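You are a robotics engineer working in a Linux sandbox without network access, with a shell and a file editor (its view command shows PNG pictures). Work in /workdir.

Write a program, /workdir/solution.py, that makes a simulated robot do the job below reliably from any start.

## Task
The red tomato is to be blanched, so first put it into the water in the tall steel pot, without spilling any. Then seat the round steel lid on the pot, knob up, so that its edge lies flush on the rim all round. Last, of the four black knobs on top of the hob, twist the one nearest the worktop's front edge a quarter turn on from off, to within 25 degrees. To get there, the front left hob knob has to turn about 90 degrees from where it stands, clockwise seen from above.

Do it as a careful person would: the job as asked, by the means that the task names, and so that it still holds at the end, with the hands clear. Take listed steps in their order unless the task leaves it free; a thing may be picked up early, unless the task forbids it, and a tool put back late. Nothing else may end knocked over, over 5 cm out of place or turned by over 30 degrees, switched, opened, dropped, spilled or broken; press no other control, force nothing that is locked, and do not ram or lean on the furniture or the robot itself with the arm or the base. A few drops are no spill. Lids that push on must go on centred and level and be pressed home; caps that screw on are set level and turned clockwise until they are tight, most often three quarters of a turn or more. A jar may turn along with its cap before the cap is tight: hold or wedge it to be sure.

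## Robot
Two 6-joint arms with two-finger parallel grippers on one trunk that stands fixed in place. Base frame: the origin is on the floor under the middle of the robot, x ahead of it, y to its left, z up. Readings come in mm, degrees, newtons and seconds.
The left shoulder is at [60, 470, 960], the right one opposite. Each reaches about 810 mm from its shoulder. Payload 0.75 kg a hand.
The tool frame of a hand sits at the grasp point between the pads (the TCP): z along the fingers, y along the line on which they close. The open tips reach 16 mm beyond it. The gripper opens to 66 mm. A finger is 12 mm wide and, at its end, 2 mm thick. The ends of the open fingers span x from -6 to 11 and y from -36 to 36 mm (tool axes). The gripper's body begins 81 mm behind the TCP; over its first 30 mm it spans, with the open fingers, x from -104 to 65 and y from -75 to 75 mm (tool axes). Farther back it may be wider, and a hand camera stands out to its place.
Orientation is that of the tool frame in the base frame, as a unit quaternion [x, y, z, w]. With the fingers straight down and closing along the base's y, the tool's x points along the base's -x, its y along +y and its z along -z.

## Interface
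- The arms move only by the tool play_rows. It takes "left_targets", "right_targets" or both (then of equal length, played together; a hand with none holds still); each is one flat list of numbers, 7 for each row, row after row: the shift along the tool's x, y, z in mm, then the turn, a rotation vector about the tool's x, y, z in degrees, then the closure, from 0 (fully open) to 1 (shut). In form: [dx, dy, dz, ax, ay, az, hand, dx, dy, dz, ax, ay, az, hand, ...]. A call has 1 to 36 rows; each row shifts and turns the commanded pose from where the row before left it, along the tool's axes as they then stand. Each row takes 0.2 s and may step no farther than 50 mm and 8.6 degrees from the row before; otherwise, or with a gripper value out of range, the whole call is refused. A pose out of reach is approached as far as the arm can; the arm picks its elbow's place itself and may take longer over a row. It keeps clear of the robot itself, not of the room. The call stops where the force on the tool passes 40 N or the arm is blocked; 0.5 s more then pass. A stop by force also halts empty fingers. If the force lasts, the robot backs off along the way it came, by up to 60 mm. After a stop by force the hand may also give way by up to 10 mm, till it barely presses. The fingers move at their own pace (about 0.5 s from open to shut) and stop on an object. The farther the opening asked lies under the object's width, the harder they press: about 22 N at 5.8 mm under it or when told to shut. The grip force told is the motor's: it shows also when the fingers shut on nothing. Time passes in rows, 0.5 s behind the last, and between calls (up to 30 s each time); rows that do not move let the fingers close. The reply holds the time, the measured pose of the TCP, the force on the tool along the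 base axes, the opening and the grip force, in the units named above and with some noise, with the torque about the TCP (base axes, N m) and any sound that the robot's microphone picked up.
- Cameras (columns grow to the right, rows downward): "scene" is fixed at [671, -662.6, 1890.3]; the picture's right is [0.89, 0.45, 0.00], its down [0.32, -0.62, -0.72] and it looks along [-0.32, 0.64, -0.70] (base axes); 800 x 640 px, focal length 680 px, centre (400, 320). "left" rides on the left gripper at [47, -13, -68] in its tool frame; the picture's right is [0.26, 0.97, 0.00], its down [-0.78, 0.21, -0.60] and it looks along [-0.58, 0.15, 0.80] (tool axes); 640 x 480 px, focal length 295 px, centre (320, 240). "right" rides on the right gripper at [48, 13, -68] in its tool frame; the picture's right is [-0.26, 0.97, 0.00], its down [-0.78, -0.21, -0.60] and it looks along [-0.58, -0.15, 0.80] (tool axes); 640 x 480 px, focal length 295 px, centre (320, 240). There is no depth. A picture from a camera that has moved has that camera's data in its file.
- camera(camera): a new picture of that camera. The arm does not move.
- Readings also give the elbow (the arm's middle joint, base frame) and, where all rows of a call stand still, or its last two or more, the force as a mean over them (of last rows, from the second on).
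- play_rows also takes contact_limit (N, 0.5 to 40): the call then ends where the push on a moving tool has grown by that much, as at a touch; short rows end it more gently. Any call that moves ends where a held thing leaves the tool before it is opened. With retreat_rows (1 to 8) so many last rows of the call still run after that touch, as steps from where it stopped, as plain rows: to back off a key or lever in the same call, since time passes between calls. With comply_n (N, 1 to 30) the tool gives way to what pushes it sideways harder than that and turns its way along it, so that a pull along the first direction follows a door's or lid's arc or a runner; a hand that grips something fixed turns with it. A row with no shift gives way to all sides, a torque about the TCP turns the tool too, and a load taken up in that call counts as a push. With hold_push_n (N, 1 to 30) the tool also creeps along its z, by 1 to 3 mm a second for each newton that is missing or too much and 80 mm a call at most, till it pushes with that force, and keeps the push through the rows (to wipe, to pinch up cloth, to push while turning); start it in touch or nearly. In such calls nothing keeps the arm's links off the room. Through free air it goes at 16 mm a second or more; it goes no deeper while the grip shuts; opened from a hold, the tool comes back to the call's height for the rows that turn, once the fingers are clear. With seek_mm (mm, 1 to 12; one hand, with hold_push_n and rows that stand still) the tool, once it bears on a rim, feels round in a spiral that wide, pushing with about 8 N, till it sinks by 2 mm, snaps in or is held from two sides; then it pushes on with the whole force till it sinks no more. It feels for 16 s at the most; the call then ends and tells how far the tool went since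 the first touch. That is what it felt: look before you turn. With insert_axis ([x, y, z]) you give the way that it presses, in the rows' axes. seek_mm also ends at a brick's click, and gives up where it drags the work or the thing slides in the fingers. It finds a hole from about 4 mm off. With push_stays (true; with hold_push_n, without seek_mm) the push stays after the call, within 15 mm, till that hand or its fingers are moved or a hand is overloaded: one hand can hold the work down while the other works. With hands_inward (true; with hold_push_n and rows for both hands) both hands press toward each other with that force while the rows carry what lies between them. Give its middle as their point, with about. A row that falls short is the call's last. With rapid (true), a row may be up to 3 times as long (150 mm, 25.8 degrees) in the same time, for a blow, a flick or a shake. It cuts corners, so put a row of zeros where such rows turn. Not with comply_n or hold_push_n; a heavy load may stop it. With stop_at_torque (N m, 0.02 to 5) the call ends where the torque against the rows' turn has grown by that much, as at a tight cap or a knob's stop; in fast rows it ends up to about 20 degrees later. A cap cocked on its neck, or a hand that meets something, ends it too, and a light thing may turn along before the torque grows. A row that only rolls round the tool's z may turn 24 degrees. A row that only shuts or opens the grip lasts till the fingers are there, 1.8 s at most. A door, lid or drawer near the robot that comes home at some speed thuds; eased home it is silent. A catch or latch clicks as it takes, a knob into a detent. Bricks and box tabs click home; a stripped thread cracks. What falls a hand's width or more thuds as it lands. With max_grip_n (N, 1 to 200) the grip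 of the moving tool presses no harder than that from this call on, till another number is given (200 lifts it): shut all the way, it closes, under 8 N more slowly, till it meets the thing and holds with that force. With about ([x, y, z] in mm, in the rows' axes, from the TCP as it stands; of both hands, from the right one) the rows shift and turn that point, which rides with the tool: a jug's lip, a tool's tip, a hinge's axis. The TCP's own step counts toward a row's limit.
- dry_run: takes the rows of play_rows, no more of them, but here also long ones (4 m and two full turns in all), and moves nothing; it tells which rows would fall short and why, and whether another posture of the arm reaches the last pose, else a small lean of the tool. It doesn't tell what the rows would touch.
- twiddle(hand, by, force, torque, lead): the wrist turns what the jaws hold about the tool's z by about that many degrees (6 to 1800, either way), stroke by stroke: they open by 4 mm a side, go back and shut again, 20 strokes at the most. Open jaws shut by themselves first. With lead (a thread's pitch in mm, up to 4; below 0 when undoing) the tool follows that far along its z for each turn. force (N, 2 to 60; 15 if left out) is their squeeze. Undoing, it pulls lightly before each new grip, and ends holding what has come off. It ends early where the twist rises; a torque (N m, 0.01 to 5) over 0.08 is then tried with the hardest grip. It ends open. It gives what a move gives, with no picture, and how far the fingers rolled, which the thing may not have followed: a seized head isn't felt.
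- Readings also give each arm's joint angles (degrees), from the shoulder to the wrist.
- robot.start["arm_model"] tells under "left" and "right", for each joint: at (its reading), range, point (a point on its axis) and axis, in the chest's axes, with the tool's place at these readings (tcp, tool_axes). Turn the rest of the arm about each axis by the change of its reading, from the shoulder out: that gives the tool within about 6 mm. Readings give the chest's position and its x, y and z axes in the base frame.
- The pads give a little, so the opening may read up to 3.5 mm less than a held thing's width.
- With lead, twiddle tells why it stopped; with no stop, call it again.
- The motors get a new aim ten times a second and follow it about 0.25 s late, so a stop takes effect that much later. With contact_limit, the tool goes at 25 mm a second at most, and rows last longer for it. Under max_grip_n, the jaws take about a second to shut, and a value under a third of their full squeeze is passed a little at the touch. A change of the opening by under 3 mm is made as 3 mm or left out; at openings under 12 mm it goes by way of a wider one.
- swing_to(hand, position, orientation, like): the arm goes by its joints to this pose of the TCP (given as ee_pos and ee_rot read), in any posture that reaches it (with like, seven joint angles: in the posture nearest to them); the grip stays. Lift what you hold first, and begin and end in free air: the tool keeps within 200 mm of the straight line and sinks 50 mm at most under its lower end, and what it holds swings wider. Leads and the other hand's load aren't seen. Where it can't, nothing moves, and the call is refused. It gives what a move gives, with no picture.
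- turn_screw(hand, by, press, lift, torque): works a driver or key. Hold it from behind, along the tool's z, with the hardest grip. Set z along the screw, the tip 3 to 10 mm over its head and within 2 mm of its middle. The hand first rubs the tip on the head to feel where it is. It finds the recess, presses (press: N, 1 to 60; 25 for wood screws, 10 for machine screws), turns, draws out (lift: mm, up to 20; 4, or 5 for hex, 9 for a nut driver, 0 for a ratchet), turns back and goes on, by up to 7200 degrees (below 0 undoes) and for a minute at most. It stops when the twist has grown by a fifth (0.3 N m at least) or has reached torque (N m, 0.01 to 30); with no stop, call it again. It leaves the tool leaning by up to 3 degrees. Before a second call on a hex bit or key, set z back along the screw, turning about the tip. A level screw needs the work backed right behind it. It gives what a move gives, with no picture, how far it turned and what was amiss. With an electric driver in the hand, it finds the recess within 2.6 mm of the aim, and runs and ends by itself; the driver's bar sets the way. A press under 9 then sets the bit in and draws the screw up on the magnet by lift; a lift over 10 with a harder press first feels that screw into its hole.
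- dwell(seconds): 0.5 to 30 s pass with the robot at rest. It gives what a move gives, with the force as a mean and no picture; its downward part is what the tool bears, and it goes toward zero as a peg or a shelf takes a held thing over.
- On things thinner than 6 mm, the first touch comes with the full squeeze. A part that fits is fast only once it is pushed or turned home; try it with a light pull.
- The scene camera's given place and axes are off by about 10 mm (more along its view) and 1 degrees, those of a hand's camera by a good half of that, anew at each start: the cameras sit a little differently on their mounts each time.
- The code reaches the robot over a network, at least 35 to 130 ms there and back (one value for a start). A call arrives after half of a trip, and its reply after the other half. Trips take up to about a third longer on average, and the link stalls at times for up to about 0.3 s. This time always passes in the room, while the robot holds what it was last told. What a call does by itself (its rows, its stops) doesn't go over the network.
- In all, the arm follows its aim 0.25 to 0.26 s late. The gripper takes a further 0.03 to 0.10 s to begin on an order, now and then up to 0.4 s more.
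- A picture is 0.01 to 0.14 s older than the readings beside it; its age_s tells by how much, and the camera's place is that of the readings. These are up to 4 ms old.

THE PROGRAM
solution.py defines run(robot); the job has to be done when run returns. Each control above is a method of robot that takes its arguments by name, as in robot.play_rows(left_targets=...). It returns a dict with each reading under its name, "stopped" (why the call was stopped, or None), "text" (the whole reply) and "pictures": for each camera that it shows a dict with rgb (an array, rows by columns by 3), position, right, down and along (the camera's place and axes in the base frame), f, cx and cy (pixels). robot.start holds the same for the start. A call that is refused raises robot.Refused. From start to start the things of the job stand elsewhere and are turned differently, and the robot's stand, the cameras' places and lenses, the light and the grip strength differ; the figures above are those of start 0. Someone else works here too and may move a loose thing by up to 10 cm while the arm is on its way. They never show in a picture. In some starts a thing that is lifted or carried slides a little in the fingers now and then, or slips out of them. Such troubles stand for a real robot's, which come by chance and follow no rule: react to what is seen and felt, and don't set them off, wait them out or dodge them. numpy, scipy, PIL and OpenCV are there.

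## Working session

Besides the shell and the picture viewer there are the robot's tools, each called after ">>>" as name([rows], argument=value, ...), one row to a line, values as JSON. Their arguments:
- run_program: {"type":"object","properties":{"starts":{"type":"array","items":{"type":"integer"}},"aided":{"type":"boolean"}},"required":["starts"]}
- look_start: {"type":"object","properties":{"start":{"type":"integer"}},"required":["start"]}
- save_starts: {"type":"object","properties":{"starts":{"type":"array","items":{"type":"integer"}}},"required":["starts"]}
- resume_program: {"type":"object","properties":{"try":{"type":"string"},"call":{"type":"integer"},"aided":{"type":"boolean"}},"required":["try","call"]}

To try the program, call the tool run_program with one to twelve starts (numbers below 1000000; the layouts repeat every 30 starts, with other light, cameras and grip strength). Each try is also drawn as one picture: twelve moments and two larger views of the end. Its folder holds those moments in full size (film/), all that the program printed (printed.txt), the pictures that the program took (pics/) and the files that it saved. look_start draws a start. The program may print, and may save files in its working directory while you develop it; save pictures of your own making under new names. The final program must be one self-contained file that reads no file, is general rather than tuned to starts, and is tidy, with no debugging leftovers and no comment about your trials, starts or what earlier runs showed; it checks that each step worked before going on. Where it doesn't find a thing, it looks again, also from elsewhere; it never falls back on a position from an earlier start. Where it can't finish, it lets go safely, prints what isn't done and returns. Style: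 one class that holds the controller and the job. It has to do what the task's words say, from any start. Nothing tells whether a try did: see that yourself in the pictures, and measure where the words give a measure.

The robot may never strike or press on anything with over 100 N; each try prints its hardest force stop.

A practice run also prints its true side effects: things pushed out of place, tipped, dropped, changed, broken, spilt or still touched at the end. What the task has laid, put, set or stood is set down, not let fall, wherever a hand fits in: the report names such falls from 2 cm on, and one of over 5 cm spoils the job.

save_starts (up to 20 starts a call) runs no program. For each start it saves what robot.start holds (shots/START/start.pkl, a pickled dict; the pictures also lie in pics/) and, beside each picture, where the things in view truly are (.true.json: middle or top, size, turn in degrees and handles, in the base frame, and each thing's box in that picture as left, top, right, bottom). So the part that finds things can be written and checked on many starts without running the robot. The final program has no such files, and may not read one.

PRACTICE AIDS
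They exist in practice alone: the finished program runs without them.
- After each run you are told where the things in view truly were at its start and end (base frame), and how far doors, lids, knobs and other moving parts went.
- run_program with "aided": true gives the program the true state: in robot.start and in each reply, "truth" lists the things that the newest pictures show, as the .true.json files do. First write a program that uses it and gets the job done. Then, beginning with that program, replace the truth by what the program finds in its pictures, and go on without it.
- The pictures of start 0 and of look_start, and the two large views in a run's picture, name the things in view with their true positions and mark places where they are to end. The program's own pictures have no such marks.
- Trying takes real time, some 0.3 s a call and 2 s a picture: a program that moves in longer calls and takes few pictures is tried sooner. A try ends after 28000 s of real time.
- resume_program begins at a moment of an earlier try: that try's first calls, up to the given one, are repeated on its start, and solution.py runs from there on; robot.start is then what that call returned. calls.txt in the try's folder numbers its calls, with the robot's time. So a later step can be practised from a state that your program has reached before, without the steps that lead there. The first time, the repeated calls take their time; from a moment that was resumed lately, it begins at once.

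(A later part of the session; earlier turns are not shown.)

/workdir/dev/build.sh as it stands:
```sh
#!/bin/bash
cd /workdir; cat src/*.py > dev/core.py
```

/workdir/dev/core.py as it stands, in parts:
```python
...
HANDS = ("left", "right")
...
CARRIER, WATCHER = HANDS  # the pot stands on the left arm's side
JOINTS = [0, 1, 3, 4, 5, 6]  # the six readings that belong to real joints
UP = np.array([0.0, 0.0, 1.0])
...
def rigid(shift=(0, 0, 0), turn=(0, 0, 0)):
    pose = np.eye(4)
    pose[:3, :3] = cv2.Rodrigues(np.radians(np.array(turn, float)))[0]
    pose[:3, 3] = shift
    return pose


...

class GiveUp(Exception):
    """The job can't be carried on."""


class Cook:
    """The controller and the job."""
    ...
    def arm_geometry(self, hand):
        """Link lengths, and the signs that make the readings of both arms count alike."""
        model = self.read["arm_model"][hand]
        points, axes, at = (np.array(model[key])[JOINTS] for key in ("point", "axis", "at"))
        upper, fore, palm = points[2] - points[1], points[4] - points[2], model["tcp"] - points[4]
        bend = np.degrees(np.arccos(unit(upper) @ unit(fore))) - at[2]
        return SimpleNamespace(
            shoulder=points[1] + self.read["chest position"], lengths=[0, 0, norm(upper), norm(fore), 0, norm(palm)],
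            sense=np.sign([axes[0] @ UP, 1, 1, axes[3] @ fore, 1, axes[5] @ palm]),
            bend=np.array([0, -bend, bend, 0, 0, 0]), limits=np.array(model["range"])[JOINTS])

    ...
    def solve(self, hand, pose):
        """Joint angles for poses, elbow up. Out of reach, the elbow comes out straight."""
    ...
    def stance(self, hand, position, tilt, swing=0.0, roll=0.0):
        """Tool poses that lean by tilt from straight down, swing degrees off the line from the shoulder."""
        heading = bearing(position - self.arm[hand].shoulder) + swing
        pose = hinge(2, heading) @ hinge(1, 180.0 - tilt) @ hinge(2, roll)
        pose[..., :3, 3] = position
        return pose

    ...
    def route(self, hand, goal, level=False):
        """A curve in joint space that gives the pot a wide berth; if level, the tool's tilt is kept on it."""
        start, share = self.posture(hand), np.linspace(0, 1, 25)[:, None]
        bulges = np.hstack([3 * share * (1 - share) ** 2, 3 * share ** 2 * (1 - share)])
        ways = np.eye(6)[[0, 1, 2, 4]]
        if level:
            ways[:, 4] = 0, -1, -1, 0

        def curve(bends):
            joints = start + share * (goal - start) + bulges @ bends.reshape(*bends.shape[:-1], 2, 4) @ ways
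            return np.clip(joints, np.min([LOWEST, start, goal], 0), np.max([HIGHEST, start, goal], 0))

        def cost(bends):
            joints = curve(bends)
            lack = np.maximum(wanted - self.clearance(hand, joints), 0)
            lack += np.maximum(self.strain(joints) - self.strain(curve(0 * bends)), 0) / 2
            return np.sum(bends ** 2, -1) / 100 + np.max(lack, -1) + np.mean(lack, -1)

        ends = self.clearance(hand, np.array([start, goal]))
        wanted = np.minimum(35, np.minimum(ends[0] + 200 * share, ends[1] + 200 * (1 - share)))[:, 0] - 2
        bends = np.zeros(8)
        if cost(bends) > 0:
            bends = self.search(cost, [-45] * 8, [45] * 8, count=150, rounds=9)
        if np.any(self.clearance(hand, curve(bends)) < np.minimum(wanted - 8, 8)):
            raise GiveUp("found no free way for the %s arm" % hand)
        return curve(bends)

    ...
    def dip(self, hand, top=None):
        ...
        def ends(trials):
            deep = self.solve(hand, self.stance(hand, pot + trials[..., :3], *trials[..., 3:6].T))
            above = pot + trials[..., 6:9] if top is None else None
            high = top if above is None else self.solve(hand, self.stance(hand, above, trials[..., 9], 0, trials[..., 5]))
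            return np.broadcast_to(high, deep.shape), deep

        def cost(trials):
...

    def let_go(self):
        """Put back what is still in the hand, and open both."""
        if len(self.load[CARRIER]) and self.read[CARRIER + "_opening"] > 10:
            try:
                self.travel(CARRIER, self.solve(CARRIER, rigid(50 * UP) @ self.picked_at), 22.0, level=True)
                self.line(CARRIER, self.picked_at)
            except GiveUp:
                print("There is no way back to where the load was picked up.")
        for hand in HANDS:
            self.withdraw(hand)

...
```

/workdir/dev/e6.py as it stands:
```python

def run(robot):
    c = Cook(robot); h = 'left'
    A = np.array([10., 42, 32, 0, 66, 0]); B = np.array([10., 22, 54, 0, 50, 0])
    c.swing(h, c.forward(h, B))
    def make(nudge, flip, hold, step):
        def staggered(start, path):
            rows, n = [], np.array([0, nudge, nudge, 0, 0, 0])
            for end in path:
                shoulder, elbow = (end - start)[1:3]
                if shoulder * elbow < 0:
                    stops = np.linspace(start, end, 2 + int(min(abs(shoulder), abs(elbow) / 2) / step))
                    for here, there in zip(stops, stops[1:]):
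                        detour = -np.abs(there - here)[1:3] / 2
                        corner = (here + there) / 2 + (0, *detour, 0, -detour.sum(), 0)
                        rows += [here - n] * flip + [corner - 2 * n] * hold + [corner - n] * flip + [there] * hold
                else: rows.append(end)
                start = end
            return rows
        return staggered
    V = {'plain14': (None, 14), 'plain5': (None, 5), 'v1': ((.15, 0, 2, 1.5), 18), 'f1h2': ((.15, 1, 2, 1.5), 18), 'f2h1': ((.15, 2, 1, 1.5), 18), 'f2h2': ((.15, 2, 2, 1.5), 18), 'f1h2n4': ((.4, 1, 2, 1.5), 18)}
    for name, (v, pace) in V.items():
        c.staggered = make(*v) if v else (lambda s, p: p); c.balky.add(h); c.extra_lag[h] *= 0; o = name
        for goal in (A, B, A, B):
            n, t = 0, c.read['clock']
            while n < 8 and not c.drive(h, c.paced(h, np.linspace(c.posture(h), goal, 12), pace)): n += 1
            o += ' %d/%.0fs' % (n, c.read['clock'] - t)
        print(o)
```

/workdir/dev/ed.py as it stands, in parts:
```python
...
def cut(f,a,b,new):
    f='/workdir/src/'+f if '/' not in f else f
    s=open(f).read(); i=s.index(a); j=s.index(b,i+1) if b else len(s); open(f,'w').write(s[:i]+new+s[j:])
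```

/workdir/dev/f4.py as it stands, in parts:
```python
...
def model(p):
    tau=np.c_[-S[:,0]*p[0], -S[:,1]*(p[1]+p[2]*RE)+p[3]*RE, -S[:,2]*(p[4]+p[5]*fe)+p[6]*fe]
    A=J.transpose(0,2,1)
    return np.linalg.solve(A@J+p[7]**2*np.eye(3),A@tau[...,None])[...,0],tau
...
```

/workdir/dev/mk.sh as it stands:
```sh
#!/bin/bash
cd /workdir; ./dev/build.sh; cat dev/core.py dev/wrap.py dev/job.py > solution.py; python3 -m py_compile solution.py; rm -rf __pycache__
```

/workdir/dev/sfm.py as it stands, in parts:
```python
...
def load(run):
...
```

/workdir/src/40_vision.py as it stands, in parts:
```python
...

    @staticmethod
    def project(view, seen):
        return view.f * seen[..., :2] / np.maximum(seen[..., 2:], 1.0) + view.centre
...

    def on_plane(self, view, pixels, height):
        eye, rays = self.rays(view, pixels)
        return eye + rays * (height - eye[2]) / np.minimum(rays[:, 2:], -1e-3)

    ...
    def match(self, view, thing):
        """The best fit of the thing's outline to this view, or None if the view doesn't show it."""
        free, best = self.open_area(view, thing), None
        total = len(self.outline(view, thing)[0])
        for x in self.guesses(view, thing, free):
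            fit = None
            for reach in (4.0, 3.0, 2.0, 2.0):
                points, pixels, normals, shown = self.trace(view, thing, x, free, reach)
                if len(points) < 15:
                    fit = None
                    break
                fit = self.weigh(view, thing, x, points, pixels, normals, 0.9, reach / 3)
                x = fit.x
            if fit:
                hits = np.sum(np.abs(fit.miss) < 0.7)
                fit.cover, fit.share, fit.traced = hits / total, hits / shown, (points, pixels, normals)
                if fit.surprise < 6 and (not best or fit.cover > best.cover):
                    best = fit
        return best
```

```bash
cd /workdir && ./dev/mk.sh && cat dev/sm.py && python3 dev/sm.py 018 | head -120; cat dev/mock.py
```

```text
import pickle,sys,re,glob,numpy as np
for d in sorted(sum([glob.glob(f'runs/{a}*') for a in sys.argv[1:]],[])):
    try: LOG,V=pickle.load(open(d+'/log.pkl','rb'))
    except Exception as e: print(d,'no log');continue
    T=open(d+'/out.txt').read().split('\n');o=d[5:]+': '
    cnt=lambda k:sum(l.startswith('== '+k) and '->' not in l for l in T)
    o+=f"tom{cnt('take_tomato')} lid{cnt('take_lid')} knob{cnt('twist_knob')} "
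    R=[l[2] for l in LOG if 'clock' in l[2]]
    o+='F%.0f el%.0f '%(max(np.linalg.norm(r[h+'_wrist_force']) for r in R for h in('left','right')),min(r[h+'_joint angles'][3] for r in R for h in('left','right')))
    o+='w'+'/'.join(l.split()[4] for l in T if ' grip ' in l and l.split()[3]=='1.0')+' '
    i=[k for k,l in enumerate(T) if ' grip left 0.0' in l]
    for k in i:
        m=re.search(r'to \[ *(-?[\d.]+) +(-?[\d.]+) +([\d.]+)\].*miss (\[.*?\])',T[k-1])
        if m: o+=f'rel z{m[3]}{re.sub(" +"," ",m[4])} '
    o+='ang'+'/'.join(l.split()[-1][:5] for l in T if 'knob angle' in l)+' '
    k=[k for k,l in enumerate(T) if l.startswith('== lid_is_seated ->')]
    for kk in k:
        l=[l for l in T[:kk] if ' rel [' in l]
        if l: o+=T[kk].split()[-1][0]+re.sub(' +',' ',l[-1][l[-1].index(' tilt'):])+' '
    tl=[t for l in LOG for t in l[2].get('truth',[]) if t['name']=='stock pot lid']
    if tl: o+=str(tl[-1]['foot_top_z']).replace('.0','')+' '
    o+='NO:'+','.join(l.split()[0]+l.split()[2][0]+'-'+l.split()[3][:3] for l in T if ' see ' in l and ' NO' in l and 'scene tomato' not in l)
    o+=' '+' '.join(f'{n}:{l[2]["text"].split("heard: ")[1].split(chr(10))[0]}' for n,l in enumerate(LOG) if 'heard' in l[2].get('text','') and 'click' not in l[2]['text'])
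    print(o)
    for l in T:
        if 'STOPPED' in l: print('   ',l[:75])
        elif 'FAILED' in l or '-> False' in l: print('   ',l[:120])
        m=re.search(r'moved \[(.*?)\]',l)
        if m and int(l.split()[0])>12 and 'right hob' not in l and np.linalg.norm(np.array(m[1].split(),float))>8: print('   ',re.sub(' +',' ',l)[:110])
    p=open(d+'/printed.txt').read().strip()
    if p: print('    PRINTED',p[-160:])
018_start21: tom1 lid2 knob1 F34 el41 w57.5/37.5/37.5/30.2 rel z972.[ 0. -0.7 0.8] rel z1208.[ 2. -0.5 0.8] ang87.0 T tilt [ 0.1 -0.3] rel [-1. 1.4 4.8] [1120, 1182] NO: 
018_start36: tom1 lid2 knob1 F31 el50 w56.3/37.4/37.8/29.7 rel z972.[ 0.5 0.9 -0.8] rel z1207.[ 4.3 -0.5 -0.6] ang87.0 T tilt [-0.1 -0. ] rel [-1.2 -0.4 4.3] [1120, 1180] NO:23l-pot,62s-pot,66s-pot 
018_start42: tom1 lid3 knob1 F29 el50 w55.6/37.3/38.0/37.2/30.6 rel z972.[ 1.3 -3. 4.3] rel z1215.[-1.5 -1.3 -0.2] ang87.0 T tilt [-0.4 0.1] rel [-0.6 0.4 3.7] [1120, 1180] NO:38l-lid,52l-lid,69l-lid,84s-pot 
    STOPPED 43 stopped in row 8 (left hand): the held thing left the tool; 
    43 t84 left rows 7 to [ 518.  518. 1053.] tilt 48 miss [1.1 0.6 3.8] F [-5. -1. -5.] w 0.0 FAILED
    == take_lid -> False
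     67 see left lid ok 0.72/0.91/0.8 moved [-12.9 15.6 1.4] err [ -2.8 -3.9 -18.6] tilt [ 0.2 -0.2] rel [-73. 83.
018_start47: tom1 lid2 knob1 F27 el56 w54.9/37.2/37.8/30.2 rel z972.[1. 0.8 4.3] rel z1096.[1.3 1.5 1.6] ang87.0 T tilt [-0.2 -0.1] rel [-1.3 0.8 4.2] [1120, 1180] NO:22l-pot 45:thud
"""Offline control-flow test: kinematic robot, truth instead of vision. usage: mock.py layout [trouble...]"""
import sys,os,pickle,types,io,numpy as np
os.makedirs('/tmp/mock%d'%os.getpid(),exist_ok=True);os.chdir('/tmp/mock%d'%os.getpid())
sys.path.insert(0,'/workdir');sys.dont_write_bytecode=True
import solution as S
from solution import *
L=pickle.load(open('/workdir/dev/layouts.pkl','rb'))
class Robot:
    class Refused(Exception): pass
    def __init__(s,lay,tr):
        s.start=pickle.load(open(f'/workdir/shots/{lay}/start.pkl','rb'));s.k=Cook(s);s.q=dict(s.k.joints);s.cmd={h:s.k.forward(h,s.q[h]) for h in HANDS};s.t=0;s.w=dict(left=66,right=66)
        s.pos={k:np.r_[L[lay][k][:2],z] for k,z in(('tomato',956),('lid',941),('pot',1127),('hob',936))};s.hold=None;s.ang=0;s.tr=list(tr);s.rng=np.random.default_rng(lay);s.minroom=99;s.c=None
    def rep(s,stop=None):
        r=dict(clock=s.t,stopped=stop,text='',pictures=s.start['pictures'])
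        for h in HANDS:
            T=s.k.forward(h,s.q[h]);r.update({h+'_ee_pos':T[:3,3].tolist(),h+'_ee_rot':Rotation.from_matrix(T[:3,:3]).as_quat().tolist(),h+'_joint angles':np.insert(s.q[h]*s.k.arm[h].sense,2,0).tolist(),h+'_opening':s.w[h],h+'_wrist_force':[0,0,0],h+'_grasp_force':0})
        return r
    def event(s,n):
        if n in s.tr: s.tr.remove(n);print('EVENT',n,end=' ');return True
    def drop(s):
        k=s.hold[0];s.hold=None
        if k=='hob': return
        p=s.pos[k];near=norm((p-s.pos['pot'])[:2])<100
        p[2]={'tomato':965 if near else 956,'lid':1131 if near else 941}[k]
    def camera(s,camera): return dict(pictures=s.start['pictures'])
    def swing_to(s,hand,position,orientation,like):
        s.q[hand]=np.array(like)[JOINTS]*s.k.arm[hand].sense;s.cmd[hand]=s.k.forward(hand,s.q[hand]);s.t+=2;return s.rep()
    def play_rows(s,**kw):
        h='left' if 'left_targets' in kw else 'right';rows=np.reshape(kw[h+'_targets'],(-1,7));assert 1<=len(rows)<=36 and norm(rows[:,:3],axis=1).max()<=50 and norm(rows[:,3:6],axis=1).max()<=8.6
        for i,r in enumerate(rows):
            s.cmd[h]=s.cmd[h]@twist(r[:6]);s.t+=.2;old=s.q[h];Told=s.k.forward(h,old);c=s.k.solve(h,s.cmd[h]);s.k.weight[h]=1.0*bool(s.hold and s.hold[0]=='lid')
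            q=s.q[h]=np.clip(old,c-s.k.lag(h,c,True),c-s.k.lag(h,c,False));T=s.k.forward(h,q);d=q-old
            if 'stiff' in s.tr and 24<q[2]<42 and d[1]*d[2]<-.02 and min(abs(d[1:3]))>.1: s.cmd[h]=T;s.t+=.5;return s.rep('force')
            if s.hold and s.hold[2]==h:
                k=s.hold[0]
                if k=='hob': s.ang-=bearing(T[:3,:3]@Told[0,:3])*(0 if 'seized' in s.tr else 1)
                else:
                    s.pos[k]=T[:3,3]+s.hold[1]
                    if k=='lid' and T[2,3]<1200 and norm((s.pos[k]-s.pos['pot'])[:2])<50: s.pos[k][2]=max(s.pos[k][2],1131)
                    if (T[2,3]>1080 and s.event('slip'+k)) or (T[2,3]>1140 and norm((T[:3,3]-s.pos['pot'])[:2])<60 and s.event('late'+k)): s.drop();s.w[h]=0;s.cmd[h]=T;return s.rep('left the tool')
            for k in('tomato','lid','pot'):
                if not s.hold and 150<norm(T[:3,3]-s.pos[k])<200 and s.event('move'+k): s.pos[k][:2]+=(-20,60)
        if r[6]<1:
            s.w[h]=66*(1-r[6])
            if s.hold and s.hold[2]==h: s.drop()
        elif s.w[h]>45 and not s.hold:
            s.w[h]=0
            for k,dz,w in(('tomato',0,57),('lid',43,37),('hob',22,30)):
                if norm(T[:3,3]-s.pos[k]-dz*UP)<12: s.hold=(k,s.pos[k]-T[:3,3],h);s.w[h]=w
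        s.t+=.5;return s.rep()
def spot(c,view,thing):
    R=c.robot._r
    if thing=='fingers': return True
    if 'blind'+thing in R.tr or R.event('miss'+thing) or ('lost'+thing in R.tr and thing in c.known): return False
    R.event('lost'+thing)
    p=R.pos[thing]
    if thing=='tomato' and c.in_pot(p): return False
    if thing=='lid' and c.held is not None: return True
    c.reset(thing,[*p,0,0,0],[1,1,1,.1,.1,.1]);c.known.add(thing);return True
Cook.spot=spot
Cook.look=lambda c,cam:types.SimpleNamespace(camera=cam,n=c.robot.n,joints=c.joints.get(cam),given=np.eye(4))
Cook.knob_angle=lambda c,v:c.robot._r.ang
Cook.red_in_water=lambda c,v:c.in_pot(c.robot._r.pos['tomato'])
if __name__=='__main__':
    R=Robot(int(sys.argv[1]),sys.argv[2:]);S.dump=lambda e:0;S.run(R)
    T=open('out.txt').read()
    print(sys.argv[1:],'t%.0f'%R.t,'tom',(R.pos['tomato']-R.pos['pot']*[1,1,0]).round(),'lid',(R.pos['lid']-R.pos['pot']).round(1),'ang%.0f'%R.ang,'stops',T.count('STOPPED'),'calls',len(S.LOG),R.w,os.getcwd()[5:])
    if 'Traceback' in T: print(T[T.index('Traceback'):][-700:])
```

```bash
cd /workdir && nproc && export OMP_NUM_THREADS=1 OPENBLAS_NUM_THREADS=1 && cat > /tmp/jobs.txt <<EOF
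0 sliptomato
4 latetomato
8 movetomato
3 blindlid
3 blindtomato
3 blindpot
3 blindhob
5 seized
21 seized
19 movepot
2 movepot
28 movepot
25 movelid sliplid
16 latelid
11 losttomato
11 lostlid
17 lostpot
17 losthob
EOF
time (cat /tmp/jobs.txt | xargs -P 4 -L 1 timeout 500 python3 dev/mock.py)
```

```text
2
Stopped, as can't find the lid. Not done: the tomato isn't in the pot; the lid isn't seated; the knob isn't turned a quarter on.
['3', 'blindlid'] t35 tom [-230. -215.  956.] lid [-156.  322. -186.] ang0 stops 0 calls 14 {'left': np.float64(66.0), 'right': np.float64(66.0)} mock4890
Stopped, as can't find the tomato. Not done: the tomato isn't in the pot; the lid isn't seated; the knob isn't turned a quarter on.
['3', 'blindtomato'] t43 tom [-230. -215.  956.] lid [-156.  322. -186.] ang0 stops 0 calls 16 {'left': np.float64(66.0), 'right': np.float64(66.0)} mock4893
Stopped, as can't find the pot. Not done: the tomato isn't in the pot; the lid isn't seated; the knob isn't turned a quarter on.
['3', 'blindpot'] t30 tom [-230. -215.  956.] lid [-156.  322. -186.] ang0 stops 0 calls 13 {'left': np.float64(66.0), 'right': np.float64(66.0)} mock4895
Stopped, as can't find the hob. Not done: the tomato isn't in the pot; the lid isn't seated; the knob isn't turned a quarter on.
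['3', 'blindhob'] t40 tom [-230. -215.  956.] lid [-156.  322. -186.] ang0 stops 0 calls 15 {'left': np.float64(66.0), 'right': np.float64(66.0)} mock4897
EVENT latetomato ['4', 'latetomato'] t109 tom [-25. -38. 965.] lid [-0.4  0.3  4. ] ang90 stops 1 calls 45 {'left': np.float64(66.0), 'right': np.float64(49.5)} mock4891
EVENT movetomato ['8', 'movetomato'] t133 tom [  8.  -3. 965.] lid [-0.3 -0.   4. ] ang90 stops 0 calls 51 {'left': np.float64(66.0), 'right': np.float64(49.5)} mock4888
EVENT sliptomato ['0', 'sliptomato'] t124 tom [ 13.  -3. 965.] lid [ 0.1 -0.1  4. ] ang90 stops 1 calls 57 {'left': np.float64(66.0), 'right': np.float64(49.5)} mock4887
EVENT movepot ['19', 'movepot'] t108 tom [  9.  -7. 965.] lid [ 0.1 -0.3  4. ] ang90 stops 0 calls 49 {'left': np.float64(66.0), 'right': np.float64(49.5)} mock4903
EVENT movepot ['2', 'movepot'] t107 tom [ 11.  -6. 965.] lid [-0.6  0.5  4. ] ang90 stops 0 calls 47 {'left': np.float64(66.0), 'right': np.float64(49.5)} mock4905
Stopped, as the knob stands at 0 degrees. Not done: the knob isn't turned a quarter on.
['5', 'seized'] t182 tom [  0.  -0. 965.] lid [ 0.2 -0.3  4. ] ang0 stops 0 calls 85 {'left': np.float64(66.0), 'right': np.float64(66.0)} mock4899
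Stopped, as the knob stands at 0 degrees. Not done: the knob isn't turned a quarter on.
['21', 'seized'] t188 tom [  8.  -1. 965.] lid [-0.7 -0.2  4. ] ang0 stops 0 calls 83 {'left': np.float64(66.0), 'right': np.float64(66.0)} mock4901
EVENT movelid EVENT sliplid ['25', 'movelid', 'sliplid'] t146 tom [ -2.  -1. 965.] lid [ 0.4 -0.2  4. ] ang90 stops 1 calls 62 {'left': np.float64(66.0), 'right': np.float64(49.5)} mock4909
EVENT movepot ['28', 'movepot'] t133 tom [ -0.  -1. 965.] lid [-0.6  0.3  4. ] ang90 stops 0 calls 52 {'left': np.float64(66.0), 'right': np.float64(49.5)} mock4907
EVENT losttomato ['11', 'losttomato'] t110 tom [  7. -10. 965.] lid [-0.5  0.5  4. ] ang90 stops 0 calls 47 {'left': np.float64(66.0), 'right': np.float64(49.5)} mock4913
EVENT latelid ['16', 'latelid'] t138 tom [ -4.   1. 965.] lid [-0.6  0.3  4. ] ang90 stops 1 calls 57 {'left': np.float64(66.0), 'right': np.float64(49.5)} mock4911
EVENT lostpot ['17', 'lostpot'] t110 tom [  2.  -1. 965.] lid [-0.6  0.4  4. ] ang90 stops 0 calls 47 {'left': np.float64(66.0), 'right': np.float64(49.5)} mock4917
EVENT lostlid ['11', 'lostlid'] t110 tom [  7. -10. 965.] lid [-0.5  0.5  4. ] ang90 stops 0 calls 47 {'left': np.float64(66.0), 'right': np.float64(49.5)} mock4915
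EVENT losthob ['17', 'losthob'] t110 tom [  2.  -1. 965.] lid [-0.6  0.4  4. ] ang90 stops 0 calls 47 {'left': np.float64(66.0), 'right': np.float64(49.5)} mock4919
real	1m40.374s
user	2m51.779s
sys	0m20.496s
```

```bash
cd /workdir && cat dev/ed.py && python3 - <<'EOF'
import sys; sys.path.insert(0,'dev'); sys.dont_write_bytecode=True
import re,glob
def sub(f,a,b):
    s=open(f).read(); assert s.count(a)==1,(f,a,s.count(a)); open(f,'w').write(s.replace(a,b))
sub('src/20_kin.py','bend=np.array([0, -bend, bend, 0, 0, 0]), limits=np.array(model["range"])[JOINTS])','bend=np.array([0, -bend, bend, 0, 0, 0]))')
sub('src/27_plan.py','''            above = pot + trials[..., 6:9] if top is None else None
            high = top if above is None else self.solve(hand, self.stance(hand, above, trials[..., 9], 0, trials[..., 5]))
            return np.broadcast_to(high, deep.shape), deep
''','''            if top is not None:
                return np.broadcast_to(top, deep.shape), deep
            return self.solve(hand, self.stance(hand, pot + trials[..., 6:9], trials[..., 9], 0, trials[..., 5])), deep
''')
s=open('src/50_job.py').read()
i=s.index('    def let_go(self):')
s=s[:i]+'''    def succeeds(self, action, *arguments):
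        """Carry out an action; if it can't be finished, say why."""
        try:
            action(*arguments)
        except (RuntimeError, np.linalg.LinAlgError, self.robot.Refused) as trouble:
            print("Trouble: %s." % trouble)
            return False
        return True

    def let_go(self):
        """Set down what is still in the hand, if possible where it was picked up, and open both."""
        if len(self.load[CARRIER]) and self.read[CARRIER + "_opening"] > 10:
            self.succeeds(self.travel, CARRIER, self.solve(CARRIER, rigid(50 * UP) @ self.picked_at), 22.0, True)
            tool = self.tool(CARRIER)
            self.succeeds(self.line, CARRIER, rigid((self.picked_at - tool)[2, 3] * UP) @ tool, 6.0)
        for hand in HANDS:
            self.succeeds(self.withdraw, hand)

    def work(self):
        steps = [(self.blanch_tomato, "putting the tomato into the pot"), (self.seat_lid, "seating the lid"),
                 (self.turn_knob, "turning the knob")]
        if self.succeeds(self.survey):
            while steps and self.succeeds(steps[0][0]):
                del steps[0]
        if steps:
            self.let_go()
            print("Not done: %s." % ", ".join(name for _, name in steps))
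        for hand in HANDS:
            self.succeeds(self.park, hand)
'''
open('src/50_job.py','w').write(s)
open('src/90_run.py','w').write('''

def run(robot):
    Cook(robot).work()
''')
sub('src/00_head.py','''class GiveUp(Exception):
    """The job can't be carried on."""


''','')
for f in glob.glob('src/*.py'):
    s=open(f).read(); open(f,'w').write(s.replace('raise GiveUp','raise RuntimeError'))
EOF
grep -n GiveUp src/* dev/*.py | grep -v core.py; cat src/*.py > /tmp/final.py; awk 'length>120{print FILENAME": "FNR": "length}' /tmp/final.py; python3 -m pyflakes /tmp/final.py 2>&1 | head; python3 - <<'EOF'
import re,ast
s=open('/tmp/final.py').read()
t=ast.parse(s)
names=set()
for n in ast.walk(t):
    if isinstance(n,ast.FunctionDef): names.add(n.name)
for n in t.body:
    if isinstance(n,ast.Assign):
        for x in ast.walk(n.targets[0]):
            if isinstance(x,ast.Name): names.add(x.id)
for n in sorted(names):
    if len(re.findall(r'\b'+n+r'\b',s))<2: print('unused',n)
for a in set(re.findall(r'(?:fit|view|self)\.(\w+)',s)):
    if len(re.findall(r'\b'+a+r'\b',s))<2: print('attr once',a)
print([i+1 for i,l in enumerate(s.split('\n')) if l.startswith('    def ') and s.split('\n')[i-1].strip() and not s.split('\n')[i-1].strip().startswith('@')])
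L=s.split('\n');print([i+1 for i in range(2,len(L)) if L[i].startswith('    ') and not L[i-1] and not L[i-2]])
EOF
```

```text
def sub(f,a,b,n=1):
    f='/workdir/src/'+f if '/' not in f else f
    s=open(f).read(); assert s.count(a)>=1,(f,a); s=s.replace(a,b) if n==0 else s.replace(a,b,n); open(f,'w').write(s)
def cut(f,a,b,new):
    f='/workdir/src/'+f if '/' not in f else f
    s=open(f).read(); i=s.index(a); j=s.index(b,i+1) if b else len(s); open(f,'w').write(s[:i]+new+s[j:])
python3.13: No module named pyflakes
unused __init__
unused on_plane
unused run
attr once traced
[]
[890]
```

```bash
cd /workdir && python3 - <<'EOF'
import sys; sys.path.insert(0,'dev'); sys.dont_write_bytecode=True
from ed import *
cut('40_vision.py','    def on_plane','    @staticmethod\n    def finger_edges','')
sub('40_vision.py','fit.cover, fit.share, fit.traced = hits / total, hits / shown, (points, pixels, normals)','fit.cover, fit.share = hits / total, hits / shown')
s=open('src/40_vision.py').read().rstrip('\n')+'\n'; open('src/40_vision.py','w').write(s)
s=open('src/45_find.py').read().lstrip('\n'); open('src/45_find.py','w').write('\n'+s)
EOF
cat > dev/final.sh <<'EOF'
#!/bin/bash
cd /workdir; cat src/*.py > solution.py; python3 -m py_compile solution.py; rm -rf __pycache__
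EOF
chmod +x dev/final.sh; ./dev/mk.sh; export OMP_NUM_THREADS=1 OPENBLAS_NUM_THREADS=1; printf '3 blindlid\n5 seized\n28 sliptomato latelid\n0\n' | xargs -P 2 -L 1 timeout 500 python3 dev/mock.py
```

```text
Trouble: can't find the lid.
Not done: putting the tomato into the pot, seating the lid, turning the knob.
['3', 'blindlid'] t35 tom [-230. -215.  956.] lid [-156.  322. -186.] ang0 stops 0 calls 14 {'left': np.float64(66.0), 'right': np.float64(66.0)} mock4970
Trouble: the knob stands at 0 degrees.
Not done: turning the knob.
['5', 'seized'] t182 tom [  0.  -0. 965.] lid [ 0.2 -0.3  4. ] ang0 stops 0 calls 85 {'left': np.float64(66.0), 'right': np.float64(66.0)} mock4971
EVENT sliptomato EVENT latelid ['28', 'sliptomato', 'latelid'] t163 tom [  7.  -7. 965.] lid [-0.3  0.2  4. ] ang90 stops 2 calls 68 {'left': np.float64(66.0), 'right': np.float64(49.5)} mock4973
['0'] t112 tom [  9.  -1. 965.] lid [ 0.1 -0.1  4. ] ang90 stops 0 calls 49 {'left': np.float64(66.0), 'right': np.float64(49.5)} mock4975
```

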